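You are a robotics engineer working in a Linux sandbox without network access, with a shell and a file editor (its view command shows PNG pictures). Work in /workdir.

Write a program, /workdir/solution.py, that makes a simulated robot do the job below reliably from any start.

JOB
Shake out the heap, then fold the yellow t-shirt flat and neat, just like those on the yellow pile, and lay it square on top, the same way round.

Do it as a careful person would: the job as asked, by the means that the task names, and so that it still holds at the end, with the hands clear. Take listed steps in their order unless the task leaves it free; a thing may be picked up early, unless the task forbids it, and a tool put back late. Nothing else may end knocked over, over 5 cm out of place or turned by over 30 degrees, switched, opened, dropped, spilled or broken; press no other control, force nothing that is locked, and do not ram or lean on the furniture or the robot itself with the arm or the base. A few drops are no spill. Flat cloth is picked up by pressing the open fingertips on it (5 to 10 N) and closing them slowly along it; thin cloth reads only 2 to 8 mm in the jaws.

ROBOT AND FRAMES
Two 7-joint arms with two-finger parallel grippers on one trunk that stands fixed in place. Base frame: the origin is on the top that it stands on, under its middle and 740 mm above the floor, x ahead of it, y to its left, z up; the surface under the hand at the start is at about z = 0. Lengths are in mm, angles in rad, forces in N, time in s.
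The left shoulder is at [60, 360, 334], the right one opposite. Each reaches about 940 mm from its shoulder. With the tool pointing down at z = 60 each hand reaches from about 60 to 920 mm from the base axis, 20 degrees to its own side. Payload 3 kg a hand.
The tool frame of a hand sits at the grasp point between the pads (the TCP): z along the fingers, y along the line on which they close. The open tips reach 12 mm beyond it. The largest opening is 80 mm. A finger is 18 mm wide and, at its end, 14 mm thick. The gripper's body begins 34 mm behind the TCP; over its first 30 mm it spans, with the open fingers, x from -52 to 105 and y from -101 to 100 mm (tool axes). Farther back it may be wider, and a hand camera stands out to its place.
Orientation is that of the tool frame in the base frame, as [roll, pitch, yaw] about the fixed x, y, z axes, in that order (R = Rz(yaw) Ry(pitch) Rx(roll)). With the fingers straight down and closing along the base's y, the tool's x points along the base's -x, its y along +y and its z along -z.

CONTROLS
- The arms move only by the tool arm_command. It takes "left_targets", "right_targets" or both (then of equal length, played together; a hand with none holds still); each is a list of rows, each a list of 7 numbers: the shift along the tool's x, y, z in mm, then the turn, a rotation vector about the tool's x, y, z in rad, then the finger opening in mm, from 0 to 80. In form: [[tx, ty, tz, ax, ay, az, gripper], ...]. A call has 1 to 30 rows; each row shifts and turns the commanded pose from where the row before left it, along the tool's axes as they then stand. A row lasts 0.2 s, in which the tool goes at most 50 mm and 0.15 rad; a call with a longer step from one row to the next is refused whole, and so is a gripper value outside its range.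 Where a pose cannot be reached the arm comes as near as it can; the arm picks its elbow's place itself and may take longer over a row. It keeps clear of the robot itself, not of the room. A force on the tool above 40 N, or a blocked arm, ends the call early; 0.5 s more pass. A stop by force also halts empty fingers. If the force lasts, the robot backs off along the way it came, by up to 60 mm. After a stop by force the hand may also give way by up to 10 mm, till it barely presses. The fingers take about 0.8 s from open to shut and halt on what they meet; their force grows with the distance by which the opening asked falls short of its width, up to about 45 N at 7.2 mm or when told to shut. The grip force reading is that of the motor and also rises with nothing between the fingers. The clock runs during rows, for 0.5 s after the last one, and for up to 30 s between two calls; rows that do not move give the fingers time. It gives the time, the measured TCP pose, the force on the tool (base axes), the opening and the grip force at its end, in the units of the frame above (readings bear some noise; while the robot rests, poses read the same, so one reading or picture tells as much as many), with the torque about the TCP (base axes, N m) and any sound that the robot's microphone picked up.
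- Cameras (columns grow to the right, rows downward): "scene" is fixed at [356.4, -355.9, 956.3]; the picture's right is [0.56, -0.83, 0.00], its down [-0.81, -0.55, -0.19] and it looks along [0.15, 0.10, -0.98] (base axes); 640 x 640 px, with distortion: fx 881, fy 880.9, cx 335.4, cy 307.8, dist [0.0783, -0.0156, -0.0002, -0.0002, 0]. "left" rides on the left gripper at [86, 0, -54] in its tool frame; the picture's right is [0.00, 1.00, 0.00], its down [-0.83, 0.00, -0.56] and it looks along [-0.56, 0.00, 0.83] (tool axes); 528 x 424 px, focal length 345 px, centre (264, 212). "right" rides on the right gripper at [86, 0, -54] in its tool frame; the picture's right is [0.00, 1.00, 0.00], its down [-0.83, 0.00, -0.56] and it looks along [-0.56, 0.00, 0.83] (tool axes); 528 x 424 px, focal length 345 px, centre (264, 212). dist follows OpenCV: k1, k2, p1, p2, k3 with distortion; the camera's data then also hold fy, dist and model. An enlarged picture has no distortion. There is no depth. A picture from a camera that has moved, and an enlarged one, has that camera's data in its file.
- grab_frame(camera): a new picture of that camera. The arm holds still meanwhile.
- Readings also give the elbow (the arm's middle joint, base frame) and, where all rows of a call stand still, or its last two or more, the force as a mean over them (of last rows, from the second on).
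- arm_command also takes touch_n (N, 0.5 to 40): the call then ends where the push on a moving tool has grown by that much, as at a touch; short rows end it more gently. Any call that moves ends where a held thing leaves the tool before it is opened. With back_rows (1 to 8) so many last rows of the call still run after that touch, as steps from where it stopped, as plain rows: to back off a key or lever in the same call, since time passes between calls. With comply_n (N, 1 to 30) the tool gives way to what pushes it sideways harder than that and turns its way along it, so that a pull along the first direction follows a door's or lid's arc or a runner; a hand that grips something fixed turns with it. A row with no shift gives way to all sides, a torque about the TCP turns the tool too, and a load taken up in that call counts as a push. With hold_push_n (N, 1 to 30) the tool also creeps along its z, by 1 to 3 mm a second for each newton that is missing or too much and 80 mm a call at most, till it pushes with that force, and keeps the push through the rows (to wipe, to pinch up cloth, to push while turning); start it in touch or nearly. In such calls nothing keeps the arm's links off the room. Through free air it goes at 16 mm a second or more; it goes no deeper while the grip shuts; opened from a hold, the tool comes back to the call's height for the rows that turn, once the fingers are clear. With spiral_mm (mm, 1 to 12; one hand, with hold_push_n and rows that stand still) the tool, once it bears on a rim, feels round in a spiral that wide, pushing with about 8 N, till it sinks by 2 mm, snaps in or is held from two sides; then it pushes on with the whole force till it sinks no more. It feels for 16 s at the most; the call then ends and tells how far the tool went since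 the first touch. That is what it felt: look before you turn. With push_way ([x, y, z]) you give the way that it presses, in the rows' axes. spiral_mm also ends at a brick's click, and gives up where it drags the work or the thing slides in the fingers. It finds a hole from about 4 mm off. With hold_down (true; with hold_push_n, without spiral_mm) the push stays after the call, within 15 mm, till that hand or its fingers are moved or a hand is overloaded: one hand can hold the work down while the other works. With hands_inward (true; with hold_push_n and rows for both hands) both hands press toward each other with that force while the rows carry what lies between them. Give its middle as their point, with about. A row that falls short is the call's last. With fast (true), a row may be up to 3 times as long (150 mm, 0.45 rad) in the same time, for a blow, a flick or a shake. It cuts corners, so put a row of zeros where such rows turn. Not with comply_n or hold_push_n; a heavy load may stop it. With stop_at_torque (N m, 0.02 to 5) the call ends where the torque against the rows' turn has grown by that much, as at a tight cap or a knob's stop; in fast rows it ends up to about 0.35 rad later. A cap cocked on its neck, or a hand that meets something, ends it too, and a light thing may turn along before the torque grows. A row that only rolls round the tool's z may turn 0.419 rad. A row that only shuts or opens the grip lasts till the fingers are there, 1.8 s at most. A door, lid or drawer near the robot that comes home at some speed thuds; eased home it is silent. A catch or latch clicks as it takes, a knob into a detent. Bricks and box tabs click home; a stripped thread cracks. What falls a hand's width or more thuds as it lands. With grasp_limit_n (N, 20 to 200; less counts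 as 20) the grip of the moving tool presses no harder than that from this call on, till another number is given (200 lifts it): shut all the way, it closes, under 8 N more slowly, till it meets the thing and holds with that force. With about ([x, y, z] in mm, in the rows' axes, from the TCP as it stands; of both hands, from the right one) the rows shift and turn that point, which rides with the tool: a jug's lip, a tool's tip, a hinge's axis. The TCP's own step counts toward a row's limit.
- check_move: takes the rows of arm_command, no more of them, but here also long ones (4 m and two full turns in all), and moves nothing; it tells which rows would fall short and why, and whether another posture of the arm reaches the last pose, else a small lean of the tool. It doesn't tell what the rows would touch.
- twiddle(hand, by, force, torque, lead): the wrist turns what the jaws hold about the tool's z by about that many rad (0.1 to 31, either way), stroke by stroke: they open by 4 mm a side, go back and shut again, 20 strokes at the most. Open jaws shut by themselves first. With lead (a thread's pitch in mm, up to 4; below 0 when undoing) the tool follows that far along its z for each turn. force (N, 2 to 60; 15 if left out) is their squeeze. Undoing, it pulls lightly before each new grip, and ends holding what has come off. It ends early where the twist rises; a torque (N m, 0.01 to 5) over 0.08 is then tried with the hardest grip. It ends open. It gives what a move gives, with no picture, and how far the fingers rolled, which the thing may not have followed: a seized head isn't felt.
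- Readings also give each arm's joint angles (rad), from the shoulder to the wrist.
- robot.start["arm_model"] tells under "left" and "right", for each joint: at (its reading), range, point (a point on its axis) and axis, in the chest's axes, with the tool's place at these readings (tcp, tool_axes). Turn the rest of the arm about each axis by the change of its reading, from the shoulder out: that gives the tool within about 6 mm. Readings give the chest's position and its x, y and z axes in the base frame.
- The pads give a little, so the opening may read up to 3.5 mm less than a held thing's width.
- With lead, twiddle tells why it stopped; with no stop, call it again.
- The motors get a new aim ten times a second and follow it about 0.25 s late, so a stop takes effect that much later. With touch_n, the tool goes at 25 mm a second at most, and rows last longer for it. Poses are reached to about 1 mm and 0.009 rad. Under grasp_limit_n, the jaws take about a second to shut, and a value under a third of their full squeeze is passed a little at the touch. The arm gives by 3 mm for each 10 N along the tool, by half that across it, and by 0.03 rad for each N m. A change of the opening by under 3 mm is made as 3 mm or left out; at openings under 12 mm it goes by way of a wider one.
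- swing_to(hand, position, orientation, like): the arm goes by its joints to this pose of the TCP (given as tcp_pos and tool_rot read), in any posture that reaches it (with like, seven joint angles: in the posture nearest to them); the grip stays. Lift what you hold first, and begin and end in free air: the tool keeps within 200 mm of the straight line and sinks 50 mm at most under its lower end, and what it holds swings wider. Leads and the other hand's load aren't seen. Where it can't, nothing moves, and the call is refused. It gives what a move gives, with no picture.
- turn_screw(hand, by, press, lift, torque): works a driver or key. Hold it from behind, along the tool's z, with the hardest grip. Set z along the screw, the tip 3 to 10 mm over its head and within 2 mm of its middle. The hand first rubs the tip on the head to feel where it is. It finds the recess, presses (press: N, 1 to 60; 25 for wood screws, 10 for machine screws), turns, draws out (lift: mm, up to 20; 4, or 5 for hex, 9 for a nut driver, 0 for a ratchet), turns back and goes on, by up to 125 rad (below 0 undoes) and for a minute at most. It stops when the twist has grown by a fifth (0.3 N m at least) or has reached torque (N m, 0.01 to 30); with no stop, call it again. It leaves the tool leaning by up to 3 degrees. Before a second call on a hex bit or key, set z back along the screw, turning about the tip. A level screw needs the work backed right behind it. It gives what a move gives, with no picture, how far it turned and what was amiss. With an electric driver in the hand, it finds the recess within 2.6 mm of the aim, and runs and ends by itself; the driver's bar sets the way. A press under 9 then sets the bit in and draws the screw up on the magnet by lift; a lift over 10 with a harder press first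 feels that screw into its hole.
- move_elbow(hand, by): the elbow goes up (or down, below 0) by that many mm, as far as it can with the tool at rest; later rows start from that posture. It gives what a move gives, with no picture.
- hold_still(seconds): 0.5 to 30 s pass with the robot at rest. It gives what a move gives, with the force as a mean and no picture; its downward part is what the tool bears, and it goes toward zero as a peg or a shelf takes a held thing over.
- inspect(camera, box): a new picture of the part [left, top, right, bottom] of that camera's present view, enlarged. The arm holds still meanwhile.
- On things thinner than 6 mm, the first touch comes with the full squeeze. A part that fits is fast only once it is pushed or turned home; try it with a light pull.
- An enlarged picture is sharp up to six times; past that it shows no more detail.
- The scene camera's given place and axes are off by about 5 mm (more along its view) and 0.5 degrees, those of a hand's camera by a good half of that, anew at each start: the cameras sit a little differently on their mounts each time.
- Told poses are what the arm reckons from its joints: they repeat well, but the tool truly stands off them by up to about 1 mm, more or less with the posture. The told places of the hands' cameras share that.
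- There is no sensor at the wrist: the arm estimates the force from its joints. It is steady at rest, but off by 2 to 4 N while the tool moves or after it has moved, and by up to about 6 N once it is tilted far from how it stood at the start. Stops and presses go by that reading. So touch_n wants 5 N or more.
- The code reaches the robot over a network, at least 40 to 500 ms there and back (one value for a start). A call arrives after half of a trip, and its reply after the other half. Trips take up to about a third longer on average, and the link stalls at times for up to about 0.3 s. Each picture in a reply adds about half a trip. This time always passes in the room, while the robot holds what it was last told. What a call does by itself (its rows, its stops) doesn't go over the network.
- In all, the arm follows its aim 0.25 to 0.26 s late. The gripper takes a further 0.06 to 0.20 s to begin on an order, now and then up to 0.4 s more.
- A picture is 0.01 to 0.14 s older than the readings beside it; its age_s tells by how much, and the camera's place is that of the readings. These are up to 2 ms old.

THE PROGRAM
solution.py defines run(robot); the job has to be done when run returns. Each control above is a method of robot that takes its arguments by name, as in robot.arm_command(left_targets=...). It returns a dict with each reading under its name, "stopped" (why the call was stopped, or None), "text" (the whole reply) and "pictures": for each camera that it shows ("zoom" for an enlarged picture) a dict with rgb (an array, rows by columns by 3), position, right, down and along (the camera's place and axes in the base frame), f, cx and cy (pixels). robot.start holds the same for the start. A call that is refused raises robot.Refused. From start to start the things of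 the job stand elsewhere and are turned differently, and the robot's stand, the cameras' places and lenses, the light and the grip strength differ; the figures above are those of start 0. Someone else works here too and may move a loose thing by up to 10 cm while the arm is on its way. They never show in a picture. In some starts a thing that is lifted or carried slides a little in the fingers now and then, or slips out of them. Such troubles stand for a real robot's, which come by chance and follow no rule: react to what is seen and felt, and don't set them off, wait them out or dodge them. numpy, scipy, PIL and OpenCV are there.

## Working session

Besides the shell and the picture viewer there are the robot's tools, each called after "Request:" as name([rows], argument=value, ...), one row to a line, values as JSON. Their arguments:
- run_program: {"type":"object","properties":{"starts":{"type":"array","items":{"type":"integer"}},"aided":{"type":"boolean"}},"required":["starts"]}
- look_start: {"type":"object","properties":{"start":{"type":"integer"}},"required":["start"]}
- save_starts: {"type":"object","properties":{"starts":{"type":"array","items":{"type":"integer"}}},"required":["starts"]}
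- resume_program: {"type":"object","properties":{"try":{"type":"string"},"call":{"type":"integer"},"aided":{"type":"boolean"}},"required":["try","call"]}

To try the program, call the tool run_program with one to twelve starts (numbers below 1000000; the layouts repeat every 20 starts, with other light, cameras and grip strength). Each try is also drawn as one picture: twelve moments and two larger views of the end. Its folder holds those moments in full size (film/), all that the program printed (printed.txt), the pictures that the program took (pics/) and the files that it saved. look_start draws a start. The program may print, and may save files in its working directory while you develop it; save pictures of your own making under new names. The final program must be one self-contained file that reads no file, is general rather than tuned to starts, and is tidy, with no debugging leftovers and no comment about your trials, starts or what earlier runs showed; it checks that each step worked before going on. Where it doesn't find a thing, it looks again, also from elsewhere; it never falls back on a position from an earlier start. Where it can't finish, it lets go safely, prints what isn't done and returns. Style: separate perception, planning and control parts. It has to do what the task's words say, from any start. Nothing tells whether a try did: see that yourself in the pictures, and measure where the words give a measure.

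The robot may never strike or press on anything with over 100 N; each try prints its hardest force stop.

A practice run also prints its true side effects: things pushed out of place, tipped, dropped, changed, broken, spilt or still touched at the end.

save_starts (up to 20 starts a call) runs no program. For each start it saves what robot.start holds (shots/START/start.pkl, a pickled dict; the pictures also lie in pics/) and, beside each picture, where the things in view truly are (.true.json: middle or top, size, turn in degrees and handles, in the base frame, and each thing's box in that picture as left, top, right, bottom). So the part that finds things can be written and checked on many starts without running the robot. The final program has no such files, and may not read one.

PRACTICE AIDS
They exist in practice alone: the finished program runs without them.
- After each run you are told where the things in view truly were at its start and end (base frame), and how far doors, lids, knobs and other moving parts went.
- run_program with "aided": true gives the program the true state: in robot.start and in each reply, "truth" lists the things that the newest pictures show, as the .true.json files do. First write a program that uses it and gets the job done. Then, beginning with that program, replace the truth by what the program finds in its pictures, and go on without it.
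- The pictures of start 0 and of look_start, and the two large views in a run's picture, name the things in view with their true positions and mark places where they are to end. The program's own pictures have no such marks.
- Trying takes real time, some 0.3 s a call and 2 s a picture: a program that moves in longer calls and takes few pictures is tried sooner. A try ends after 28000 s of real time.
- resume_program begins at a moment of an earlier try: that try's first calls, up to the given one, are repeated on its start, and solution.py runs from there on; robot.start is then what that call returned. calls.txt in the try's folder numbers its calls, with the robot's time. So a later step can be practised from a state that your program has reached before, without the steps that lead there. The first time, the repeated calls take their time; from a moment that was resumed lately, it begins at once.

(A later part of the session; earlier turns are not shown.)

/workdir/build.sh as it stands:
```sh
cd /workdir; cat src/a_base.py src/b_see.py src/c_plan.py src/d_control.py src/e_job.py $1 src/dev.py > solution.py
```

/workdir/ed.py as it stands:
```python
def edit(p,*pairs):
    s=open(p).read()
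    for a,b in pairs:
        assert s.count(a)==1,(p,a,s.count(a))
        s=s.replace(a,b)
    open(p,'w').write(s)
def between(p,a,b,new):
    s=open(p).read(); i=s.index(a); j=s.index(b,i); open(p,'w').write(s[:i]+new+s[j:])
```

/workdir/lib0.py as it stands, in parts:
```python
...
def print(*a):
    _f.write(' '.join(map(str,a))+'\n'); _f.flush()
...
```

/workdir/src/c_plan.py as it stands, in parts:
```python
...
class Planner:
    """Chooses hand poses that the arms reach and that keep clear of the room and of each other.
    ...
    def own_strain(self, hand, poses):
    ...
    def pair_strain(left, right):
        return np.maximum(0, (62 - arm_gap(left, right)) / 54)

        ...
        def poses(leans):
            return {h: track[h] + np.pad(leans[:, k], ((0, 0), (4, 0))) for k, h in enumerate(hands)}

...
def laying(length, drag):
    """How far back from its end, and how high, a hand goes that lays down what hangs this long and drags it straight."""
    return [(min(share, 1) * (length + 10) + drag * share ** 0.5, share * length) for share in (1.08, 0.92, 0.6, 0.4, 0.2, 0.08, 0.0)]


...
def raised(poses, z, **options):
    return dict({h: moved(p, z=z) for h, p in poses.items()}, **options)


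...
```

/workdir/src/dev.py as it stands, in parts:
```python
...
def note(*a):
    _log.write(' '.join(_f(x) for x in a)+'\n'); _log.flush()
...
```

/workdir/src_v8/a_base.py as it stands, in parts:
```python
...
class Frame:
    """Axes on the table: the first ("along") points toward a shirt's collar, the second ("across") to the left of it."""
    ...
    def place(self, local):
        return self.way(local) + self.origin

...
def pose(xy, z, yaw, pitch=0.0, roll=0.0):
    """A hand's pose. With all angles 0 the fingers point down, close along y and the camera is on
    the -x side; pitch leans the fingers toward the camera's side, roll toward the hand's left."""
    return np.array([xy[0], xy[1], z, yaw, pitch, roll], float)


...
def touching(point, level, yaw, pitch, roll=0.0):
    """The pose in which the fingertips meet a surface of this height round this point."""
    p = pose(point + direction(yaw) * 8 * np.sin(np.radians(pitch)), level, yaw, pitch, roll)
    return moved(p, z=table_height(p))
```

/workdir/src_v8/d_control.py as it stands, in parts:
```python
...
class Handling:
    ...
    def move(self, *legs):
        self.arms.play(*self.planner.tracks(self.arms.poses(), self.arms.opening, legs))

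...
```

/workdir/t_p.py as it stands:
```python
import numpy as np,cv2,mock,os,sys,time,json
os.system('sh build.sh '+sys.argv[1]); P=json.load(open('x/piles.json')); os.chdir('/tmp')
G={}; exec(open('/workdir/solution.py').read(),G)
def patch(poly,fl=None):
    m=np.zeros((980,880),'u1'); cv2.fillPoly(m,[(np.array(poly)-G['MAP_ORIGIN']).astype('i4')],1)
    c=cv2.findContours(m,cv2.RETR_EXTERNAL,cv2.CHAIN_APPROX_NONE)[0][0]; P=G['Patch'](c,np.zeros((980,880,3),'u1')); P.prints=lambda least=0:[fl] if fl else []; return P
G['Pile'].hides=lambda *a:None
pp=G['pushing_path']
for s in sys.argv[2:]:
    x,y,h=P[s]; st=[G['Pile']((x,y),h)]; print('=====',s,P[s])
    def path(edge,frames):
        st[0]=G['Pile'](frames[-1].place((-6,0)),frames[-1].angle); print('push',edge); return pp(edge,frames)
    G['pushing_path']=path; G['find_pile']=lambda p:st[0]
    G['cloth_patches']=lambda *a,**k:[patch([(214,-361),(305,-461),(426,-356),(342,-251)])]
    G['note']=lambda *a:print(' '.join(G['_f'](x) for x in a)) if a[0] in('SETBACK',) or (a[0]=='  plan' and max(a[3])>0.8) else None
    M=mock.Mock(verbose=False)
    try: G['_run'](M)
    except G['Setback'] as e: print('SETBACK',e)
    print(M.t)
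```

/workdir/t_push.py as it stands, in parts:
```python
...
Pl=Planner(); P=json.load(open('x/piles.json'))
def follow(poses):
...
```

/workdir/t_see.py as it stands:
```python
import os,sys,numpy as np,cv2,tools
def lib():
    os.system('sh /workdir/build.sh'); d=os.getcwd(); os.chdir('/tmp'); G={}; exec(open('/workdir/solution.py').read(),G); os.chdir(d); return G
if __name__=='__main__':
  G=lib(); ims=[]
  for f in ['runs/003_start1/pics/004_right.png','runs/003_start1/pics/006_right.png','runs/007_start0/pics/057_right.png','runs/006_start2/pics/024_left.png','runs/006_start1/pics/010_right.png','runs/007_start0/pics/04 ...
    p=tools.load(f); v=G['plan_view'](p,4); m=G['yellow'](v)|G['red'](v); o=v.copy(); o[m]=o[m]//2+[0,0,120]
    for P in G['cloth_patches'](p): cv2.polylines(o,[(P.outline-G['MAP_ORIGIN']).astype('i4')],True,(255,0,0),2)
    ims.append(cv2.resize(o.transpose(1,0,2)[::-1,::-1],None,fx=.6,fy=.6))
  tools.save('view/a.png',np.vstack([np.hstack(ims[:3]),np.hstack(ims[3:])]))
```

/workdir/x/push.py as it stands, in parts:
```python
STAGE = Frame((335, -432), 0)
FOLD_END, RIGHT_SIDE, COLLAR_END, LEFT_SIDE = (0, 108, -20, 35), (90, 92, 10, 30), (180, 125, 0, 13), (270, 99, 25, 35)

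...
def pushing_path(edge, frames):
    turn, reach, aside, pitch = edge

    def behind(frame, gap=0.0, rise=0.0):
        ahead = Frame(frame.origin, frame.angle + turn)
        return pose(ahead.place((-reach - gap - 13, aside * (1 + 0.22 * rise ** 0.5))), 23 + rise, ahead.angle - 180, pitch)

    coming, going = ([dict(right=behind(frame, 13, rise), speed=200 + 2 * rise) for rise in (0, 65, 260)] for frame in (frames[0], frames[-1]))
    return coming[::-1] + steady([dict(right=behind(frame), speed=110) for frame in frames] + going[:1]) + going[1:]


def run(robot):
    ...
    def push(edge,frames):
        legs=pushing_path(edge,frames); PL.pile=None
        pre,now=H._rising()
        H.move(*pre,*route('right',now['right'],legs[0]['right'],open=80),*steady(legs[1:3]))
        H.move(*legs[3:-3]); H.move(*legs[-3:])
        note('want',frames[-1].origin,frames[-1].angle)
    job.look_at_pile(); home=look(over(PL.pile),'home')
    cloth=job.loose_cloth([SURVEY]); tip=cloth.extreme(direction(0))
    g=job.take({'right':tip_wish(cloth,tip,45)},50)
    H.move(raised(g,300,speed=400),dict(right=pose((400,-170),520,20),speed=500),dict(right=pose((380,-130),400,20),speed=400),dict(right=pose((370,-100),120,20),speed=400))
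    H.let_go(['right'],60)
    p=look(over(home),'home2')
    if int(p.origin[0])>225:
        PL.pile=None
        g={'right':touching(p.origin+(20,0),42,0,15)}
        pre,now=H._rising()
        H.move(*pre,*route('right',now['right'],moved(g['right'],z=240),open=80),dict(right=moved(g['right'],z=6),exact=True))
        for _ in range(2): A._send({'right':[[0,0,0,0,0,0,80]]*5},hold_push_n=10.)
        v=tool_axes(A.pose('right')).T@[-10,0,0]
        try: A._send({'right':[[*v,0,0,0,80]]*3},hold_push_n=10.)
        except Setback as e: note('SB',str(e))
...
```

```bash
cd /workdir; python3 - <<'E'
from ed import *
edit('x/push.py',("(0, 108, -20, 35), (90, 92, 10, 30), (180, 125, 0, 13), (270, 99, 25, 35)","(0, 108, -28, 25, 17), (90, 92, 10, 10, 18), (180, 125, 0, 13, 20), (270, 99, 25, 22, 17)"),
("turn, reach, aside, pitch = edge","turn, reach, aside, pitch, z = edge"),("23 + rise","z + rise"),("behind(frame), speed=110","behind(frame), speed=80"),
("    if int(p.origin[0])>225:","    if False:"),
("H.move(*legs[3:-3]); H.move(*legs[-3:])","""
        try: H.move(*legs[3:-3])
        except Setback as e: note('SB',str(e)); H.move(raised(A.poses(['right']),60)); return
        H.move(*legs[-3:])"""))
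E
python3 t_p.py x/push.py 14 17 1 2 7 12 9 19 | grep -v SWING
```

```text
===== 14 [101.0, -553.0, 3.39]
push (0, 108, -28, 25, 17)
  plan 5 strain [0.80 0.00 0.00 0.00] at 0 lean [12.44]
push (90, 92, 10, 10, 18)
push (270, 99, 25, 22, 17)
push (180, 125, 0, 13, 20)
  plan 8 strain [0.00 0.00 0.81 0.00] at 7 lean [0.00]
  plan 13 strain [0.64 0.00 0.81 0.00] at 0 lean [0.00]
58.300000000000004
===== 17 [103.0, -566.0, -4.19]
push (0, 108, -28, 25, 17)
push (90, 92, 10, 10, 18)
push (270, 99, 25, 22, 17)
push (180, 125, 0, 13, 20)
  plan 8 strain [0.00 0.00 0.81 0.00] at 7 lean [0.00]
  plan 13 strain [0.24 0.00 0.81 0.00] at 0 lean [0.00]
58.699999999999996
===== 1 [235.0, -604.0, 4.45]
push (0, 108, -28, 25, 17)
push (90, 92, 10, 10, 18)
push (270, 99, 25, 22, 17)
push (180, 125, 0, 13, 20)
  plan 8 strain [0.00 0.00 0.81 0.00] at 7 lean [0.00]
  plan 5 strain [0.00 0.00 0.81 0.00] at 0 lean [0.00]
55.89999999999999
===== 2 [249.0, -578.0, 6.57]
push (0, 108, -28, 25, 17)
push (90, 92, 10, 10, 18)
push (270, 99, 25, 22, 17)
push (180, 125, 0, 13, 20)
  plan 8 strain [0.00 0.00 0.81 0.00] at 7 lean [0.00]
  plan 5 strain [0.00 0.00 0.81 0.00] at 2 lean [0.00]
  plan 4 strain [0.00 0.00 0.81 0.00] at 0 lean [0.00]
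55.1
===== 7 [187.0, -580.0, -10.04]
push (0, 108, -28, 25, 17)
push (90, 92, 10, 10, 18)
push (270, 99, 25, 22, 17)
push (180, 125, 0, 13, 20)
  plan 8 strain [0.00 0.00 0.81 0.00] at 7 lean [0.00]
  plan 7 strain [0.00 0.00 0.81 0.00] at 0 lean [0.00]
56.699999999999996
===== 12 [182.0, -586.0, 12.38]
push (0, 108, -28, 25, 17)
push (90, 92, 10, 10, 18)
push (270, 99, 25, 22, 17)
push (180, 125, 0, 13, 20)
  plan 8 strain [0.00 0.00 0.81 0.00] at 7 lean [0.00]
  plan 10 strain [0.00 0.00 0.81 0.00] at 0 lean [0.00]
57.3
===== 9 [214.0, -571.0, -8.49]
push (0, 108, -28, 25, 17)
  plan 20 strain [0.82 0.00 0.00 0.00] at 15 lean [0.86]
push (90, 92, 10, 10, 18)
push (270, 99, 25, 22, 17)
push (180, 125, 0, 13, 20)
  plan 8 strain [0.00 0.00 0.81 0.00] at 7 lean [0.00]
  plan 6 strain [0.00 0.00 0.81 0.00] at 0 lean [0.00]
56.300000000000004
===== 19 [127.0, -590.0, -4.77]
push (0, 108, -28, 25, 17)
push (90, 92, 10, 10, 18)
push (270, 99, 25, 22, 17)
push (180, 125, 0, 13, 20)
  plan 8 strain [0.00 0.00 0.81 0.00] at 7 lean [0.00]
  plan 12 strain [0.00 0.00 0.81 0.00] at 0 lean [0.00]
58.9
```

```bash
cd /workdir; sh build.sh x/push.py
```

```text
(no output)
```

Request:
run_program(starts=[14,1,2,7,12,19], aided=true)

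```text
start 14: the program ran to its end; ended at 45 s after 23 calls; force stops 1, the hardest at 40 N; side effects: tee pile was pushed out of place; picture: runs/032_start14/film.png
truly, at the start (base frame, mm): yellow t-shirt middle [333.0, -354.0, 35.0], its own corners (two of the hem, then the upper outer ends) [[377.0, -362.0, 1.0], [327.0, -382.0, 2.0], [218.0, -364.0, 1.0], [373.0, -297.0, 1.0]], the middle of its top edge [304.0, -354.0, 56.0], 18% lying open; caddy leaflet middle [624.0, 35.0, 133.0], turned -90.0 degrees; checked cloth middle [545.0, -604.0, 18.0], its own corners [[558.0, -573.0, 1.0], [454.0, -569.0, 37.0], [487.0, -541.0, 25.0], [600.0, -737.0, 6.0]], 30% lying open; folded yellow t-shirt middle [102.0, -556.0, 31.0], turned -87.0 degrees; folded yellow t-shirt middle [114.0, -550.0, 10.0], turned -89.0 degrees
truly, at the end (base frame, mm): yellow t-shirt middle [348.0, -112.0, 37.0], its own corners (two of the hem, then the upper outer ends) [[420.0, -119.0, 2.0], [373.0, -134.0, 2.0], [323.0, -170.0, 1.0], [358.0, -87.0, 1.0]], the middle of its top edge [283.0, -136.0, 16.0], 16% lying open; folded yellow t-shirt middle [266.0, -466.0, 31.0], turned -80.0 degrees; caddy leaflet middle [624.0, 35.0, 133.0], turned -90.0 degrees; folded yellow t-shirt middle [236.0, -465.0, 10.0], turned -73.0 degrees; checked cloth middle [545.0, -604.0, 18.0], its own corners [[558.0, -573.0, 1.0], [454.0, -569.0, 37.0], [487.0, -541.0, 25.0], [600.0, -737.0, 6.0]], 30% lying open
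EXC Setback('no room for the arms')

start 1: the program ran to its end; ended at 46 s after 23 calls; force stops 1, the hardest at 40 N; side effects: tee pile was pushed out of place; picture: runs/032_start1/film.png
truly, at the start (base frame, mm): yellow t-shirt middle [307.0, -355.0, 35.0], its own corners (two of the hem, then the upper outer ends) [[263.0, -348.0, 1.0], [313.0, -328.0, 2.0], [423.0, -345.0, 1.0], [268.0, -413.0, 1.0]], the middle of its top edge [337.0, -355.0, 56.0], 18% lying open; caddy leaflet middle [624.0, 35.0, 133.0], turned -90.0 degrees; checked cloth middle [545.0, -604.0, 18.0], its own corners [[558.0, -573.0, 1.0], [454.0, -569.0, 37.0], [487.0, -541.0, 25.0], [600.0, -737.0, 6.0]], 30% lying open; folded yellow t-shirt middle [241.0, -606.0, 31.0], turned -86.0 degrees; folded yellow t-shirt middle [254.0, -600.0, 10.0], turned -89.0 degrees
truly, at the end (base frame, mm): yellow t-shirt middle [354.0, -123.0, 37.0], its own corners (two of the hem, then the upper outer ends) [[345.0, -83.0, 2.0], [413.0, -171.0, 2.0], [424.0, -61.0, 1.0], [326.0, -165.0, 1.0]], the middle of its top edge [346.0, -62.0, 30.0], 16% lying open; folded yellow t-shirt middle [272.0, -435.0, 31.0], turned -84.0 degrees; folded yellow t-shirt middle [274.0, -431.0, 10.0], turned -87.0 degrees; caddy leaflet middle [624.0, 35.0, 133.0], turned -90.0 degrees; checked cloth middle [545.0, -604.0, 18.0], its own corners [[558.0, -573.0, 1.0], [454.0, -569.0, 37.0], [487.0, -541.0, 25.0], [600.0, -737.0, 6.0]], 30% lying open
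EXC Setback('no room for the arms')

start 2: the program ran to its end; ended at 73 s after 33 calls; force stops 1, the hardest at 40 N; side effects: none; picture: runs/032_start2/film.png
truly, at the start (base frame, mm): yellow t-shirt middle [311.0, -352.0, 32.0], its own corners (two of the hem, then the upper outer ends) [[316.0, -431.0, 1.0], [307.0, -359.0, 1.0], [409.0, -302.0, 1.0], [234.0, -407.0, 1.0]], the middle of its top edge [333.0, -268.0, 5.0], 20% lying open; caddy leaflet middle [624.0, 35.0, 133.0], turned -90.0 degrees; folded yellow t-shirt middle [252.0, -580.0, 31.0], turned -83.0 degrees; folded yellow t-shirt middle [264.0, -570.0, 10.0], turned -86.0 degrees
truly, at the end (base frame, mm): yellow t-shirt middle [339.0, -107.0, 38.0], its own corners (two of the hem, then the upper outer ends) [[322.0, -179.0, 2.0], [271.0, -189.0, 25.0], [393.0, -62.0, 4.0], [396.0, -128.0, 7.0]], the middle of its top edge [414.0, -100.0, 27.0], 15% lying open; folded yellow t-shirt middle [263.0, -569.0, 31.0], turned -102.0 degrees; folded yellow t-shirt middle [264.0, -574.0, 10.0], turned -105.0 degrees; caddy leaflet middle [624.0, 35.0, 133.0], turned -90.0 degrees; checked cloth middle [545.0, -604.0, 18.0], its own corners [[558.0, -573.0, 1.0], [454.0, -569.0, 37.0], [487.0, -541.0, 25.0], [600.0, -737.0, 6.0]], 30% lying open

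start 7: the program ran to its end; ended at 71 s after 33 calls; force stops 0; side effects: none; picture: runs/032_start7/film.png
truly, at the start (base frame, mm): yellow t-shirt middle [329.0, -358.0, 32.0], its own corners (two of the hem, then the upper outer ends) [[325.0, -279.0, 1.0], [334.0, -351.0, 1.0], [231.0, -407.0, 1.0], [406.0, -303.0, 1.0]], the middle of its top edge [307.0, -442.0, 5.0], 20% lying open; caddy leaflet middle [624.0, 35.0, 133.0], turned -90.0 degrees; checked cloth middle [545.0, -604.0, 18.0], its own corners [[558.0, -573.0, 1.0], [454.0, -569.0, 37.0], [487.0, -541.0, 25.0], [600.0, -737.0, 6.0]], 30% lying open
truly, at the end (base frame, mm): yellow t-shirt middle [336.0, -113.0, 31.0], its own corners (two of the hem, then the upper outer ends) [[384.0, -128.0, 13.0], [296.0, -107.0, 2.0], [366.0, -113.0, 1.0], [383.0, -47.0, 15.0]], the middle of its top edge [347.0, -167.0, 26.0], 18% lying open; folded yellow t-shirt middle [214.0, -558.0, 31.0], turned -94.0 degrees; folded yellow t-shirt middle [218.0, -565.0, 10.0], turned -96.0 degrees; caddy leaflet middle [624.0, 35.0, 133.0], turned -90.0 degrees; checked cloth middle [545.0, -604.0, 18.0], its own corners [[558.0, -573.0, 1.0], [451.0, -572.0, 32.0], [487.0, -540.0, 24.0], [600.0, -737.0, 6.0]], 30% lying open

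start 12: the program ran to its end; ended at 51 s after 24 calls; force stops 1, the hardest at 40 N; side effects: tee pile was pushed out of place; picture: runs/032_start12/film.png
truly, at the start (base frame, mm): yellow t-shirt middle [333.0, -354.0, 35.0], its own corners (two of the hem, then the upper outer ends) [[377.0, -362.0, 1.0], [327.0, -382.0, 2.0], [218.0, -364.0, 1.0], [373.0, -297.0, 1.0]], the middle of its top edge [304.0, -354.0, 56.0], 18% lying open; caddy leaflet middle [624.0, 35.0, 133.0], turned -90.0 degrees; checked cloth middle [545.0, -604.0, 18.0], its own corners [[558.0, -573.0, 1.0], [454.0, -569.0, 37.0], [487.0, -541.0, 25.0], [600.0, -737.0, 6.0]], 30% lying open; folded yellow t-shirt middle [181.0, -586.0, 31.0], turned -78.0 degrees; folded yellow t-shirt middle [191.0, -574.0, 10.0], turned -80.0 degrees
truly, at the end (base frame, mm): yellow t-shirt middle [356.0, -93.0, 40.0], its own corners (two of the hem, then the upper outer ends) [[363.0, -148.0, 2.0], [307.0, -115.0, 2.0], [385.0, -86.0, 1.0], [389.0, -139.0, 1.0]], the middle of its top edge [330.0, -16.0, 4.0], 16% lying open; caddy leaflet middle [624.0, 35.0, 133.0], turned -90.0 degrees; folded yellow t-shirt middle [202.0, -475.0, 31.0], turned -43.0 degrees; checked cloth middle [545.0, -604.0, 18.0], its own corners [[558.0, -573.0, 1.0], [454.0, -569.0, 37.0], [487.0, -541.0, 25.0], [600.0, -737.0, 6.0]], 30% lying open; folded yellow t-shirt middle [196.0, -474.0, 10.0], turned -48.0 degrees
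EXC Setback('no room for the arms')

start 19: the program ran to its end; ended at 57 s after 23 calls; force stops 1, the hardest at 40 N; side effects: tee pile was pushed out of place; picture: runs/032_start19/film.png
truly, at the start (base frame, mm): yellow t-shirt middle [333.0, -354.0, 35.0], its own corners (two of the hem, then the upper outer ends) [[377.0, -362.0, 1.0], [327.0, -382.0, 2.0], [218.0, -364.0, 1.0], [373.0, -297.0, 1.0]], the middle of its top edge [304.0, -354.0, 56.0], 18% lying open; caddy leaflet middle [624.0, 35.0, 133.0], turned -90.0 degrees; checked cloth middle [545.0, -604.0, 18.0], its own corners [[558.0, -573.0, 1.0], [454.0, -569.0, 37.0], [487.0, -541.0, 25.0], [600.0, -737.0, 6.0]], 30% lying open; teal caddy middle [245.0, 135.0, 13.0], turned -90.0 degrees; folded yellow t-shirt middle [124.0, -587.0, 31.0], turned -95.0 degrees; folded yellow t-shirt middle [134.0, -589.0, 10.0], turned -97.0 degrees
truly, at the end (base frame, mm): yellow t-shirt middle [357.0, -87.0, 41.0], its own corners (two of the hem, then the upper outer ends) [[405.0, -119.0, 1.0], [342.0, -138.0, 2.0], [376.0, -74.0, 1.0], [367.0, -111.0, 1.0]], the middle of its top edge [380.0, -30.0, 3.0], 15% lying open; caddy leaflet middle [624.0, 35.0, 133.0], turned -90.0 degrees; checked cloth middle [545.0, -604.0, 18.0], its own corners [[558.0, -573.0, 1.0], [454.0, -569.0, 37.0], [487.0, -541.0, 25.0], [600.0, -737.0, 6.0]], 30% lying open; folded yellow t-shirt middle [187.0, -492.0, 31.0], turned -45.0 degrees
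EXC Setback('no room for the arms')
```

```bash
cd /workdir; for s in 14 1 2 7 12 19; do echo == $s; grep -v "  plan\| TRUE right\|^pile\|grips" runs/032_start$s/log.txt | sed -n '/home2/,$p' | cut -c1-110 | sed 's/ w[0-9.]* / /; s/ q3.*e\[[^]]*\]//'; done
```

```text
== 14
PILE home2 [104 -553] 3.36
 #14 t=25.5/236  r[-41 -588 16.70] F[0, 0, 2] 
 #15 t=28.3/241  r[101 -584 18.40] F[1, 0, 1] stopped in row 11 (right hand): the
SB stopped in row 11 (right hand): the force on the tool passed its limit at 40 N (the readings are from after
 #16 t=29.6/243  r[100 -584 78] F[1, -1, 1] 
 #17 t=33.8/249  r[391 -553 379] F[-1, 1, 0] 
   TRUEPILE [[[235 -550 31] 1.00 0] [[230 -555 10.00] -4.00 0]]
PILE fold [238 -547] 1.25
 #19 t=37.2/255  r[229 -665 19.10] F[0, 0, 0] 
 #20 t=40.2/261  r[332 -541 20] F[16, -11, 0] 
 #21 t=41.9/268  r[283 -546 275] F[0, 1, 0] 
want [335 -432] 0.00
 #22 t=44.6/271  r[421 -433 380] F[-1, 2, -1] 
   TRUEPILE [[[266 -466 31] 10.00 0] [[236 -465 10.00] 17.00 0]]
PILE stage [265 -462] 10.77
EXC le "solution.py", line 860, in move
    self.arms.play(*self.planner.tracks(self.arms.poses(), self.arms.opening, legs))
                    ~~~~~~~~~~~~~~~~~~~^^^^^^^^^^^^^^^^^^^^^^^^^^^^^^^^^^^^^^^^^^^^
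  File "solution.py", line 535, in tracks
    return self.leant({h: np.array(t[1:]) for h, t in track.items()}, hands, np.array(exact)), {h: o[1:] for h
           ~~~~~~~~~~^^^^^^^^^^^^^^^^^^^^^^^^^^^^^^^^^^^^^^^^^^^^^^^^^^^^^^^^^^^^^^^^^^^^^^^^
  File "solution.py", line 568, in leant
    raise Setback("no room for the arms")
<run_path>.Setback: no room for the arms

== 1
PILE home2 [246 -608] 4.06
 #14 t=28.8/287  r[103 -646 17.30] F[1, -1, 1] 
 #15 t=30.2/289  r[137 -634 17.50] F[1, 0, -1] stopped in row 4 (right hand): th
SB stopped in row 4 (right hand): the force on the tool passed its limit at 40 N (the readings are from after 
 #16 t=31.2/291  r[137 -635 78] F[0, 0, -1] 
 #17 t=35.5/296  r[390 -584 379] F[1, 0, 1] 
   TRUEPILE [[[264 -608 31] 5.00 0] [[267 -600 10.00] 0.00 0]]
PILE fold [268 -607] 4.97
 #19 t=38.9/301  r[268 -727 19.30] F[0, -1, 1] 
 #20 t=42.0/307  r[325 -536 18.10] F[1, -1, 1] 
 #21 t=43.7/310  r[289 -550 278] F[1, 0, -1] 
want [335 -432] 0.00
 #22 t=46.1/313  r[421 -432 380] F[0, -2, 1] 
   TRUEPILE [[[272 -435 31] 6.00 0] [[274 -431 10.00] 3.00 0]]
PILE stage [277 -437] 7.18
EXC le "solution.py", line 860, in move
    self.arms.play(*self.planner.tracks(self.arms.poses(), self.arms.opening, legs))
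                    ~~~~~~~~~~~~~~~~~~~^^^^^^^^^^^^^^^^^^^^^^^^^^^^^^^^^^^^^^^^^^^^
  File "solution.py", line 535, in tracks
    return self.leant({h: np.array(t[1:]) for h, t in track.items()}, hands, np.array(exact)), {h: o[1:] for h
           ~~~~~~~~~~^^^^^^^^^^^^^^^^^^^^^^^^^^^^^^^^^^^^^^^^^^^^^^^^^^^^^^^^^^^^^^^^^^^^^^^^
  File "solution.py", line 568, in leant
    raise Setback("no room for the arms")
<run_path>.Setback: no room for the arms

== 2
PILE home2 [256 -577] 6.90
 #14 t=31.7/289  r[116 -623 16.80] F[0, 0, 0] 
 #15 t=33.4/292  r[164 -611 18.60] F[1, 0, 0] stopped in row 5 (right hand): the
SB stopped in row 5 (right hand): the force on the tool passed its limit at 40 N (the readings are from after 
 #16 t=34.6/295  r[163 -611 78] F[1, -1, 0] 
 #17 t=40.3/300  r[390 -578 381] F[2, 1, 2] 
   TRUEPILE [[[288 -579 31] 4.00 0] [[293 -573 10.00] 0.00 0]]
PILE fold [292 -577] 4.47
 #19 t=44.7/306  r[291 -694 18.00] F[0, -1, 2] 
 #20 t=47.6/311  r[326 -537 17.70] F[1, -2, 1] 
 #21 t=49.7/314  r[288 -550 278] F[1, 0, 0] 
want [335 -432] 0.00
 #22 t=52.3/317  r[421 -432 380] F[-1, 0, 1] 
   TRUEPILE [[[294 -436 31] 4.00 0] [[299 -434 10.00] 1.00 0]]
PILE stage [299 -435] 4.55
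 #24 t=56.4/322  r[315 -308 16.60] F[-1, 1, 0] 
 #25 t=59.7/329  r[331 -472 18.30] F[-1, 2, 0] 
 #26 t=61.6/332  r[419 -478 276] F[-1, 2, 0] 
want [283 -577] -12.00
 #27 t=64.5/336  r[368 -577 380] F[1, 0, 2] 
   TRUEPILE [[[272 -565 31] -13.00 0] [[273 -570 10.00] -15.00 0]]
PILE side [276 -566] -12.00
 #29 t=67.5/340  r[425 -598 21] F[1, -1, 1] 
 #30 t=69.2/344  r[393 -558 19.70] F[1, 0, 1] 
 #31 t=71.0/346  r[405 -558 280] F[1, 1, 0] 
want [256 -577] 7.34
 #32 t=72.5/348  r[342 -576 379] F[1, -1, 1] 
   TRUEPILE [[[263 -569 31] -12.00 0] [[264 -574 10.00] -15.00 0]]
PILE back [266 -569] -11.44
ERR [10.81 6.80] -18.78
== 7
PILE home2 [197 -577] -10.20
 #14 t=27.8/237  r[52 -604 16.90] F[0, 1, 1] 
 #15 t=30.3/242  r[184 -605 16.90] F[-2, 2, 0] 
 #16 t=33.0/245  r[171 -705 277] F[-1, 0, 0] 
want [305 -577] 0.00
 #17 t=37.0/251  r[390 -577 380] F[0, 0, 0] 
   TRUEPILE [[[306 -580 31] -10.00 0] [[312 -585 10.00] -13.00 0]]
PILE fold [310 -578] -9.42
 #19 t=41.4/257  r[281 -692 18.70] F[-1, 2, 0] 
 #20 t=44.3/264  r[325 -537 18.60] F[0, -1, 0] 
 #21 t=46.2/267  r[289 -550 278] F[0, 2, 0] 
want [335 -432] 0.00
 #22 t=49.5/270  r[420 -432 380] F[0, -1, 0] 
   TRUEPILE [[[314 -435 31] 3.00 0] [[322 -434 10.00] 1.00 0]]
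PILE stage [318 -432] 3.95
 #24 t=53.4/276  r[334 -305 16.70] F[1, 0, -1] 
 #25 t=56.6/283  r[330 -473 17.20] F[0, 1, 0] 
 #26 t=59.2/286  r[421 -478 277] F[0, 0, 1] 
want [283 -577] -12.00
 #27 t=61.9/289  r[368 -577 380] F[0, 1, 1] 
   TRUEPILE [[[284 -567 31] -13.00 0] [[288 -574 10.00] -15.00 0]]
PILE side [288 -565] -12.55
 #29 t=65.5/298  r[435 -598 20] F[1, 0, 1] 
 #30 t=67.7/303  r[332 -602 19.80] F[0, 0, -1] 
 #31 t=69.3/306  r[345 -604 280] F[0, 0, -1] 
want [197 -577] -10.25
 #32 t=71.0/308  r[282 -577 380] F[0, 0, 0] 
   TRUEPILE [[[214 -558 31] -4.00 0]]
PILE back [217 -556] -3.53
ERR [15.28 24] 6.72
== 12
PILE home2 [189 -586] 12.61
 #15 t=32.2/315  r[52 -646 16.70] F[-2, 0, 1] 
 #16 t=33.7/318  r[83 -637 17.00] F[-2, 0, 0] stopped in row 4 (right hand): the
SB stopped in row 4 (right hand): the force on the tool passed its limit at 40 N (the readings are from after 
 #17 t=34.8/320  r[82 -637 77] F[-2, 0, 0] 
 #18 t=38.9/323  r[390 -585 380] F[0, 0, 1] 
   TRUEPILE [[[199 -583 31] 11.00 0] [[206 -571 10.00] 9.00 0]]
PILE fold [211 -582] 11.84
 #20 t=42.6/328  r[224 -700 17.80] F[0, 0, 2] 
 #21 t=46.0/333  r[327 -538 18.70] F[4, -6, 1] 
 #22 t=47.9/338  r[287 -550 277] F[0, 0, 1] 
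want [335 -432] 0.00
 #23 t=50.4/343  r[421 -431 381] F[1, -2, -1] 
   TRUEPILE [[[202 -475 31] 47 0] [[196 -474 10.00] 42 0]]
PILE stage [211 -470] 47
EXC le "solution.py", line 860, in move
    self.arms.play(*self.planner.tracks(self.arms.poses(), self.arms.opening, legs))
                    ~~~~~~~~~~~~~~~~~~~^^^^^^^^^^^^^^^^^^^^^^^^^^^^^^^^^^^^^^^^^^^^
  File "solution.py", line 535, in tracks
    return self.leant({h: np.array(t[1:]) for h, t in track.items()}, hands, np.array(exact)), {h: o[1:] for h
           ~~~~~~~~~~^^^^^^^^^^^^^^^^^^^^^^^^^^^^^^^^^^^^^^^^^^^^^^^^^^^^^^^^^^^^^^^^^^^^^^^^
  File "solution.py", line 568, in leant
    raise Setback("no room for the arms")
<run_path>.Setback: no room for the arms

== 19
PILE home2 [131 -591] -4.82
 #14 t=35.0/329  r[-15.50 -619 15.80] F[0, 0, 1] 
 #15 t=36.9/332  r[38 -617 18.10] F[-2, -1, -1] stopped in row 5 (right hand): th
SB stopped in row 5 (right hand): the force on the tool passed its limit at 40 N (the readings are from after 
 #16 t=38.2/334  r[38 -616 78] F[-1, 0, -1] 
 #17 t=42.9/338  r[391 -585 379] F[1, 0, 1] 
   TRUEPILE [[[170 -585 31] -1.00 0] [[168 -590 10.00] -7.00 0]]
PILE fold [188 -589] -1.27
 #19 t=47.0/343  r[174 -707 17.70] F[0, 2, 1] 
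 #20 t=51.1/350  r[327 -538 19.00] F[5, -4, 0] 
 #21 t=53.2/355  r[288 -549 277] F[-1, 0, 0] 
want [335 -432] 0.00
 #22 t=56.0/360  r[420 -432 380] F[1, 1, 1] 
   TRUEPILE [[[187 -492 31] 45 0]]
PILE stage [193 -491] 45
EXC le "solution.py", line 860, in move
    self.arms.play(*self.planner.tracks(self.arms.poses(), self.arms.opening, legs))
                    ~~~~~~~~~~~~~~~~~~~^^^^^^^^^^^^^^^^^^^^^^^^^^^^^^^^^^^^^^^^^^^^
  File "solution.py", line 535, in tracks
    return self.leant({h: np.array(t[1:]) for h, t in track.items()}, hands, np.array(exact)), {h: o[1:] for h
           ~~~~~~~~~~^^^^^^^^^^^^^^^^^^^^^^^^^^^^^^^^^^^^^^^^^^^^^^^^^^^^^^^^^^^^^^^^^^^^^^^^
  File "solution.py", line 568, in leant
    raise Setback("no room for the arms")
<run_path>.Setback: no room for the arms
```

```bash
cd /workdir; python3 - <<'E'
import t_push
from t_push import *
for s in ('14','17','4','10','9'):
    x,y,hd=P[s]; x+=6; print(s,P[s])
    for yaw,pitch,roll,off in ((-180,25,0,-28),(-180,12,0,-28),(-180,12,-6,-28),(-180,12,6,-28),(-180,6,-6,-28),(-180,12,-10,-20),(-180,12,0,-15)):
        poses=[]
        for sh in np.linspace(0,1,7):
            F=Frame((x-20+sh*(310-x+20),y),hd*(1-sh))
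            poses.append(pose(F.place((-114-12,off)),19,F.angle+yaw,pitch,roll))
        st=Pl.own_strain('right',np.array(poses))[0]
        print('   ',(yaw,pitch,roll,off),'err %.0f mar %.2f j%d own %.0f q3 %.1f'%follow(poses),st.max(0).round(1),st[:,0].round(1))
E
```

```text
14 [101.0, -553.0, 3.39]
    (-180, 25, 0, -28) err 0 mar 0.09 j4 own 42 q3 0.1 [0.8 0.  0. ] [0.3 0.6 0.7 0.7 0.7 0.8 0.8]
    (-180, 12, 0, -28) err 0 mar 0.11 j4 own 41 q3 0.3 [0.9 0.  0. ] [0.7 0.7 0.7 0.8 0.9 0.8 0.6]
    (-180, 12, -6, -28) err 0 mar 0.07 j4 own 49 q3 0.3 [1. 0. 0.] [0.9 1.  1.  0.9 0.8 0.6 0.3]
    (-180, 12, 6, -28) err 0 mar 0.14 j4 own 35 q3 0.2 [1.2 0.  0. ] [0.4 0.7 1.  1.1 1.2 1.1 1. ]
    (-180, 6, -6, -28) err 0 mar 0.04 j4 own 49 q3 0.4 [1.4 0.  0. ] [1.3 1.4 1.3 1.1 0.9 0.7 0.5]
    (-180, 12, -10, -20) err 0 mar 0.04 j4 own 46 q3 0.3 [1.2 0.  0. ] [1.  1.2 1.2 1.2 1.  0.8 0.5]
    (-180, 12, 0, -15) err 0 mar 0.09 j4 own 28 q3 0.3 [1.1 0.  0. ] [0.8 0.8 0.9 1.  1.1 1.  0.9]
17 [103.0, -566.0, -4.19]
    (-180, 25, 0, -28) err 0 mar 0.10 j4 own 45 q3 0.2 [0.7 0.  0. ] [0.4 0.6 0.7 0.7 0.7 0.7 0.5]
    (-180, 12, 0, -28) err 0 mar 0.11 j4 own 45 q3 0.4 [0.8 0.  0. ] [0.6 0.6 0.7 0.8 0.8 0.6 0.4]
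    (-180, 12, -6, -28) err 0 mar 0.08 j4 own 52 q3 0.4 [1. 0. 0.] [0.9 1.  0.9 0.8 0.6 0.4 0.2]
    (-180, 12, 6, -28) err 0 mar 0.15 j4 own 39 q3 0.2 [1.1 0.  0. ] [0.5 0.8 1.  1.1 1.1 1.  0.7]
    (-180, 6, -6, -28) err 0 mar 0.05 j4 own 53 q3 0.4 [1.3 0.  0. ] [1.2 1.3 1.2 1.  0.8 0.6 0.4]
    (-180, 12, -10, -20) err 0 mar 0.05 j4 own 50 q3 0.3 [1.2 0.  0. ] [1.  1.1 1.2 1.1 0.9 0.7 0.4]
    (-180, 12, 0, -15) err 0 mar 0.09 j4 own 32 q3 0.4 [1. 0. 0.] [0.8 0.8 0.9 1.  1.  0.9 0.6]
4 [110.0, -559.0, 12.01]
    (-180, 25, 0, -28) err 0 mar 0.12 j4 own 55 q3 0.0 [0.7 0.  0. ] [0.  0.3 0.4 0.5 0.5 0.6 0.7]
    (-180, 12, 0, -28) err 0 mar 0.13 j4 own 57 q3 0.3 [0.6 0.  0. ] [0.5 0.5 0.5 0.5 0.6 0.6 0.5]
    (-180, 12, -6, -28) err 0 mar 0.10 j4 own 64 q3 0.2 [0.8 0.  0. ] [0.6 0.8 0.8 0.8 0.6 0.5 0.3]
    (-180, 12, 6, -28) err 0 mar 0.16 j4 own 51 q3 0.1 [1. 0. 0.] [0.2 0.3 0.6 0.8 0.9 1.  0.9]
    (-180, 6, -6, -28) err 0 mar 0.06 j4 own 65 q3 0.4 [1.1 0.  0. ] [1.  1.1 1.1 1.  0.8 0.6 0.4]
    (-180, 12, -10, -20) err 0 mar 0.08 j4 own 61 q3 0.2 [1. 0. 0.] [0.6 0.9 1.  1.  0.9 0.7 0.4]
    (-180, 12, 0, -15) err 0 mar 0.11 j4 own 44 q3 0.3 [0.9 0.  0. ] [0.6 0.7 0.7 0.7 0.8 0.9 0.8]
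10 [138.0, -581.0, -0.37]
    (-180, 25, 0, -28) err 0 mar 0.14 j4 own 65 q3 0.2 [0.4 0.  0. ] [0.3 0.4 0.4 0.4 0.3 0.3 0.2]
    (-180, 12, 0, -28) err 0 mar 0.14 j4 own 65 q3 0.4 [0.4 0.  0. ] [0.4 0.4 0.4 0.4 0.4 0.3 0.2]
    (-180, 12, -6, -28) err 0 mar 0.11 j4 own 72 q3 0.3 [0.7 0.  0. ] [0.7 0.7 0.6 0.5 0.4 0.2 0. ]
    (-180, 12, 6, -28) err 0 mar 0.19 j4 own 58 q3 0.2 [0.8 0.  0. ] [0.4 0.6 0.7 0.8 0.8 0.7 0.5]
    (-180, 6, -6, -28) err 0 mar 0.06 j4 own 72 q3 0.3 [1. 0. 0.] [1.  1.  0.9 0.8 0.6 0.5 0.3]
    (-180, 12, -10, -20) err 0 mar 0.09 j4 own 70 q3 0.3 [0.9 0.  0. ] [0.8 0.9 0.8 0.8 0.6 0.4 0.2]
    (-180, 12, 0, -15) err 0 mar 0.12 j4 own 52 q3 0.4 [0.7 0.  0. ] [0.6 0.6 0.6 0.7 0.6 0.6 0.4]
9 [214.0, -571.0, -8.49]
    (-180, 25, 0, -28) err 0 mar 0.08 j4 own 33 q3 0.5 [0.9 0.  0. ] [0.9 0.9 0.9 0.8 0.7 0.6 0.4]
    (-180, 12, 0, -28) err 0 mar 0.18 j4 own 35 q3 0.6 [1. 0. 0.] [1.  1.  0.9 0.8 0.7 0.5 0.3]
    (-180, 12, -6, -28) err 0 mar 0.08 j4 own 42 q3 0.6 [0.9 0.  0. ] [0.9 0.8 0.7 0.6 0.4 0.3 0.1]
    (-180, 12, 6, -28) err 468 mar 0.00 j2 own 32 q3 2.7 [1.3 0.  0. ] [1.3 1.3 1.2 1.1 1.  0.8 0.7]
    (-180, 6, -6, -28) err 0 mar 0.01 j4 own 44 q3 0.4 [1. 0. 0.] [1.  0.9 0.8 0.7 0.6 0.5 0.3]
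    (-180, 12, -10, -20) err 0 mar 0.03 j4 own 40 q3 0.5 [1.1 0.  0. ] [1.1 1.  0.9 0.8 0.6 0.5 0.3]
    (-180, 12, 0, -15) err 29 mar 0.00 j4 own 40 q3 2.0 [1.2 0.  0. ] [1.2 1.2 1.1 1.  0.9 0.7 0.6]
```

```bash
cd /workdir; cat > t_stage.py <<'E'
import numpy as np,sys
from t_see import lib
G=lib(); G['note']=lambda *a:None; globals().update({k:v for k,v in G.items() if not k.startswith('__')})
Pl=Planner()
for rp in (-15,-25):
 for hd in (-5,0,5):
  print('right pitch',rp,'heading',hd,'  (rows: y of the middle; cols: x) max of own-left / own-right / pair')
  xs=range(315,356,10); print('     ',*['%14d'%x for x in xs])
  for y in range(-460,-409,10):
    out=[]
    for x in xs:
        T=Frame(Frame((x,y),hd).place((-113,0)),hd); L=225
        st=laying(L-18,15)
        l=np.array([touching(T.place((b+37,72)),56+r,hd-90,-22) for b,r in st]); r=np.array([touching(T.place((b+37,-72)),56+r,hd+90,rp) for b,r in st])
        a,la=Pl.own_strain('left',l); b,lb=Pl.own_strain('right',r)
        out.append('%4.1f %4.1f %4.1f'%(a.max(),b.max(),Pl.pair_strain(la,lb).max()))
    print('%5d'%y,*[' '+o for o in out])
print('left side push end')
for pitch,aside in ((13,25),(20,25),(20,32)):
  print(pitch,aside)
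  for h in (-15,-10,-5,0):
    print(h,[[round(Pl.own_strain('right',np.array([pose(Frame((x,y),h+270).place((-95-13,aside)),17,h+90,pitch)]))[0].max(),1) for y in (-555,-580,-610)] for x in (280,290,300)])
E
python3 t_stage.py | sed 's/np.float64//g'; for s in 55 57 58 59 60 61 62 63; do grep -A14 "STEP turn_face_up" runs/029_start$s/log.txt | grep "^grips\|^packet" | cut -c1-170;  grep -A3 "look turned" runs/029_start$s/log.txt | grep "^packet\|^flower"; done
```

```text
right pitch -15 heading -5   (rows: y of the middle; cols: x) max of own-left / own-right / pair
                 315            325            335            345            355
 -460   1.7  1.6  1.0   1.9  1.4  0.9   2.0  1.3  0.8   2.2  1.1  0.7   2.4  1.0  0.7
 -450   1.5  1.7  0.9   1.6  1.6  0.8   1.8  1.4  0.7   2.0  1.3  0.6   2.1  1.1  0.6
 -440   1.2  1.9  0.8   1.4  1.7  0.7   1.5  1.6  0.6   1.7  1.4  0.5   1.9  1.3  0.5
 -430   0.9  2.0  0.6   1.1  1.9  0.6   1.3  1.7  0.5   1.5  1.6  0.4   1.6  1.4  0.3
 -420   0.7  2.2  0.5   0.9  2.0  0.4   1.0  1.8  0.4   1.2  1.7  0.3   1.4  1.5  0.2
 -410   0.4  2.3  0.4   0.6  2.1  0.3   0.8  2.0  0.2   0.9  1.8  0.2   1.1  1.6  0.1
right pitch -15 heading 0   (rows: y of the middle; cols: x) max of own-left / own-right / pair
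                 315            325            335            345            355
 -460   1.1  1.4  1.0   1.3  1.2  0.9   1.5  1.1  0.8   1.6  0.9  0.7   1.8  0.8  0.7
 -450   0.9  1.5  0.9   1.1  1.4  0.8   1.2  1.2  0.7   1.4  1.1  0.6   1.6  0.9  0.6
 -440   0.6  1.7  0.7   0.8  1.5  0.7   1.0  1.4  0.6   1.1  1.2  0.5   1.3  1.0  0.4
 -430   0.6  1.8  0.6   0.5  1.7  0.6   0.7  1.5  0.5   0.9  1.3  0.4   1.1  1.2  0.3
 -420   0.6  2.0  0.5   0.3  1.8  0.4   0.5  1.6  0.4   0.6  1.5  0.3   0.8  1.3  0.2
 -410   0.6  2.1  0.3   0.0  1.9  0.3   0.2  1.8  0.2   0.4  1.6  0.2   0.6  1.4  0.1
right pitch -15 heading 5   (rows: y of the middle; cols: x) max of own-left / own-right / pair
                 315            325            335            345            355
 -460   1.5  1.1  1.0   1.2  1.0  0.9   1.4  0.8  0.8   1.3  0.7  0.8   1.5  0.5  0.7
 -450   1.5  1.3  0.9   0.7  1.1  0.8   0.7  1.0  0.7   0.8  0.8  0.6   1.0  0.7  0.6
 -440   1.5  1.4  0.8   0.7  1.3  0.7   0.4  1.1  0.6   0.6  1.0  0.5   0.7  0.8  0.4
 -430   1.5  1.6  0.8   0.7  1.4  0.6   0.1  1.3  0.5   0.3  1.1  0.4   0.5  0.9  0.3
 -420   1.5  1.7  0.7   0.7  1.6  0.5   0.0  1.4  0.3   0.1  1.2  0.3   0.2  1.1  0.2
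 -410   1.5  1.9  0.6   0.7  1.7  0.4   0.0  1.5  0.2   0.0  1.4  0.1   0.0  1.2  0.1
right pitch -25 heading -5   (rows: y of the middle; cols: x) max of own-left / own-right / pair
                 315            325            335            345            355
 -460   1.7  0.9  1.0   1.9  0.8  0.9   2.0  0.6  0.8   2.2  0.5  0.7   2.4  0.4  0.7
 -450   1.5  1.1  0.9   1.6  0.9  0.8   1.8  0.8  0.7   2.0  0.7  0.6   2.1  0.5  0.6
 -440   1.2  1.2  0.8   1.4  1.1  0.7   1.5  1.0  0.6   1.7  0.8  0.5   1.9  0.7  0.5
 -430   0.9  1.4  0.6   1.1  1.3  0.6   1.3  1.1  0.5   1.5  1.0  0.4   1.6  0.8  0.3
 -420   0.7  1.6  0.5   0.9  1.4  0.5   1.0  1.3  0.4   1.2  1.1  0.3   1.4  1.0  0.2
 -410   0.4  1.7  0.4   0.6  1.6  0.3   0.8  1.4  0.3   0.9  1.2  0.2   1.1  1.1  0.1
right pitch -25 heading 0   (rows: y of the middle; cols: x) max of own-left / own-right / pair
                 315            325            335            345            355
 -460   1.1  0.6  1.0   1.3  0.5  0.9   1.5  0.4  0.8   1.6  0.2  0.8   1.8  0.1  0.7
 -450   0.9  0.8  0.9   1.1  0.7  0.8   1.2  0.5  0.7   1.4  0.4  0.6   1.6  0.2  0.6
 -440   0.6  1.0  0.7   0.8  0.8  0.7   1.0  0.7  0.6   1.1  0.5  0.5   1.3  0.4  0.4
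 -430   0.6  1.1  0.6   0.5  1.0  0.6   0.7  0.8  0.5   0.9  0.7  0.4   1.1  0.5  0.3
 -420   0.6  1.3  0.5   0.3  1.1  0.4   0.5  1.0  0.4   0.6  0.8  0.3   0.8  0.7  0.2
 -410   0.6  1.4  0.3   0.0  1.3  0.3   0.2  1.1  0.2   0.4  1.0  0.2   0.6  0.8  0.1
right pitch -25 heading 5   (rows: y of the middle; cols: x) max of own-left / own-right / pair
                 315            325            335            345            355
 -460   1.5  0.4  1.0   1.2  0.2  0.9   1.4  0.1  0.9   1.3  0.0  0.8   1.5  0.0  0.7
 -450   1.5  0.5  0.9   0.7  0.4  0.8   0.7  0.3  0.7   0.8  0.1  0.7   1.0  0.0  0.6
 -440   1.5  0.7  0.9   0.7  0.6  0.7   0.4  0.4  0.6   0.6  0.3  0.5   0.7  0.1  0.5
 -430   1.5  0.9  0.8   0.7  0.7  0.6   0.1  0.6  0.5   0.3  0.4  0.4   0.5  0.3  0.3
 -420   1.5  1.0  0.7   0.7  0.9  0.5   0.0  0.7  0.4   0.1  0.6  0.3   0.2  0.4  0.2
 -410   1.5  1.2  0.6   0.7  1.0  0.4   0.0  0.9  0.3   0.0  0.7  0.1   0.0  0.5  0.1
left side push end
13 25
-15 [[(0.0), (0.0), (0.0)], [(0.0), (0.0), (0.0)], [(0.0), (0.0), (0.0)]]
-10 [[(0.0), (0.1), (0.2)], [(0.0), (0.0), (0.0)], [(0.0), (0.0), (0.0)]]
-5 [[(0.7), (0.9), (1.0)], [(0.1), (0.3), (0.4)], [(0.0), (0.0), (0.0)]]
0 [[(1.4), (1.6), (1.7)], [(0.8), (1.0), (1.2)], [(0.2), (0.4), (0.6)]]
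20 25
-15 [[(0.0), (0.0), (0.0)], [(0.0), (0.0), (0.0)], [(0.0), (0.0), (0.0)]]
-10 [[(0.0), (0.0), (0.0)], [(0.0), (0.0), (0.0)], [(0.0), (0.0), (0.0)]]
-5 [[(0.2), (0.5), (0.8)], [(0.0), (0.0), (0.2)], [(0.0), (0.0), (0.0)]]
0 [[(1.1), (1.4), (1.6)], [(0.5), (0.8), (1.1)], [(0.0), (0.2), (0.5)]]
20 32
-15 [[(0.0), (0.0), (0.0)], [(0.0), (0.0), (0.0)], [(0.0), (0.0), (0.0)]]
-10 [[(0.0), (0.0), (0.0)], [(0.0), (0.0), (0.0)], [(0.0), (0.0), (0.0)]]
-5 [[(0.0), (0.1), (0.4)], [(0.0), (0.0), (0.0)], [(0.0), (0.0), (0.0)]]
0 [[(0.7), (1.0), (1.2)], [(0.1), (0.4), (0.6)], [(0.0), (0.0), (0.0)]]
packet [252 -123] 127 size 225 194 out 2.30 full 0.93
grips {left:[371 -152 23 -143 -22 -6.00] right:[239 -230 23 37 22 6.00]}
packet [262 -130] 129 size 215 181 out 1.49 full 0.94
grips {left:[375 -149 23 -141 -22 -6.00] right:[263 -245 23 39 22 6.00]}
packet [405 -311] 26 size 232 199 out 5.60 full 0.94
flower [5.98 -14.63] 6.30
packet [405 -303] 35 size 219 195 out 6.97 full 0.95
flower [3.09 -4.15] 9.56
packet [269 -128] 128 size 220 183 out 5.69 full 0.95
grips {left:[383 -154 23 -142 -22 -6.00] right:[263 -245 23 38 22 6.00]}
packet [402 -304] 35 size 228 191 out 8.20 full 0.94
flower [0.16 -3.23] 13.06
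packet [265 -115] 122 size 226 212 out 6.69 full 0.93
grips {left:[386 -143 23 -148 -22 -6.00] right:[245 -237 23 32 22 6.00]}
packet [261 -118] 122 size 233 189 out 8.23 full 0.95
grips {left:[377 -160 23 -148 -22 -6.00] right:[251 -239 23 32 22 6.00]}
packet [408 -312] 32 size 234 210 out 9.06 full 0.95
packet [414 -304] 32 size 245 202 out 7.90 full 0.93
flower [10.94 -13.92] 7.46
packet [254 -108] 124 size 225 190 out 2.69 full 0.94
grips {left:[370 -135 23 -146 -22 -6.00] right:[242 -226 23 34 22 6.00]}
packet [408 -310] 30 size 236 202 out 4.93 full 0.93
flower [2.68 5.23] 16.08
packet [275 -127] 125 size 223 195 out 8.50 full 0.92
grips {left:[389 -150 23 -145 -22 -6.00] right:[273 -243 23 35 22 6.00]}
packet [391 -306] 43 size 219 208 out 8.43 full 0.93
flower [6.44 -18.74] 15.86
packet [260 -123] 130 size 215 198 out 10.44 full 0.95
grips {left:[376 -138 23 -140 -22 -6.00] right:[258 -238 23 40 22 6.00]}
packet [404 -315] 31 size 225 207 out 10.29 full 0.94
flower [-3.27 -1.52] 10.48
packet [257 -137] 130 size 215 183 out 3.23 full 0.95
grips {left:[371 -160 23 -140 -22 -6.00] right:[254 -249 23 40 22 6.00]}
packet [401 -310] 28 size 230 189 out 8.09 full 0.94
flower [4.48 4.52] 4.17
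packet [252 -137] 126 size 217 186 out 2.38 full 0.94
grips {left:[362 -166 23 -144 -22 -6.00] right:[247 -248 23 36 22 6.00]}
packet [384 -306] 33 size 221 188 out 5.83 full 0.95
flower [7.74 2.90] 16.13
```

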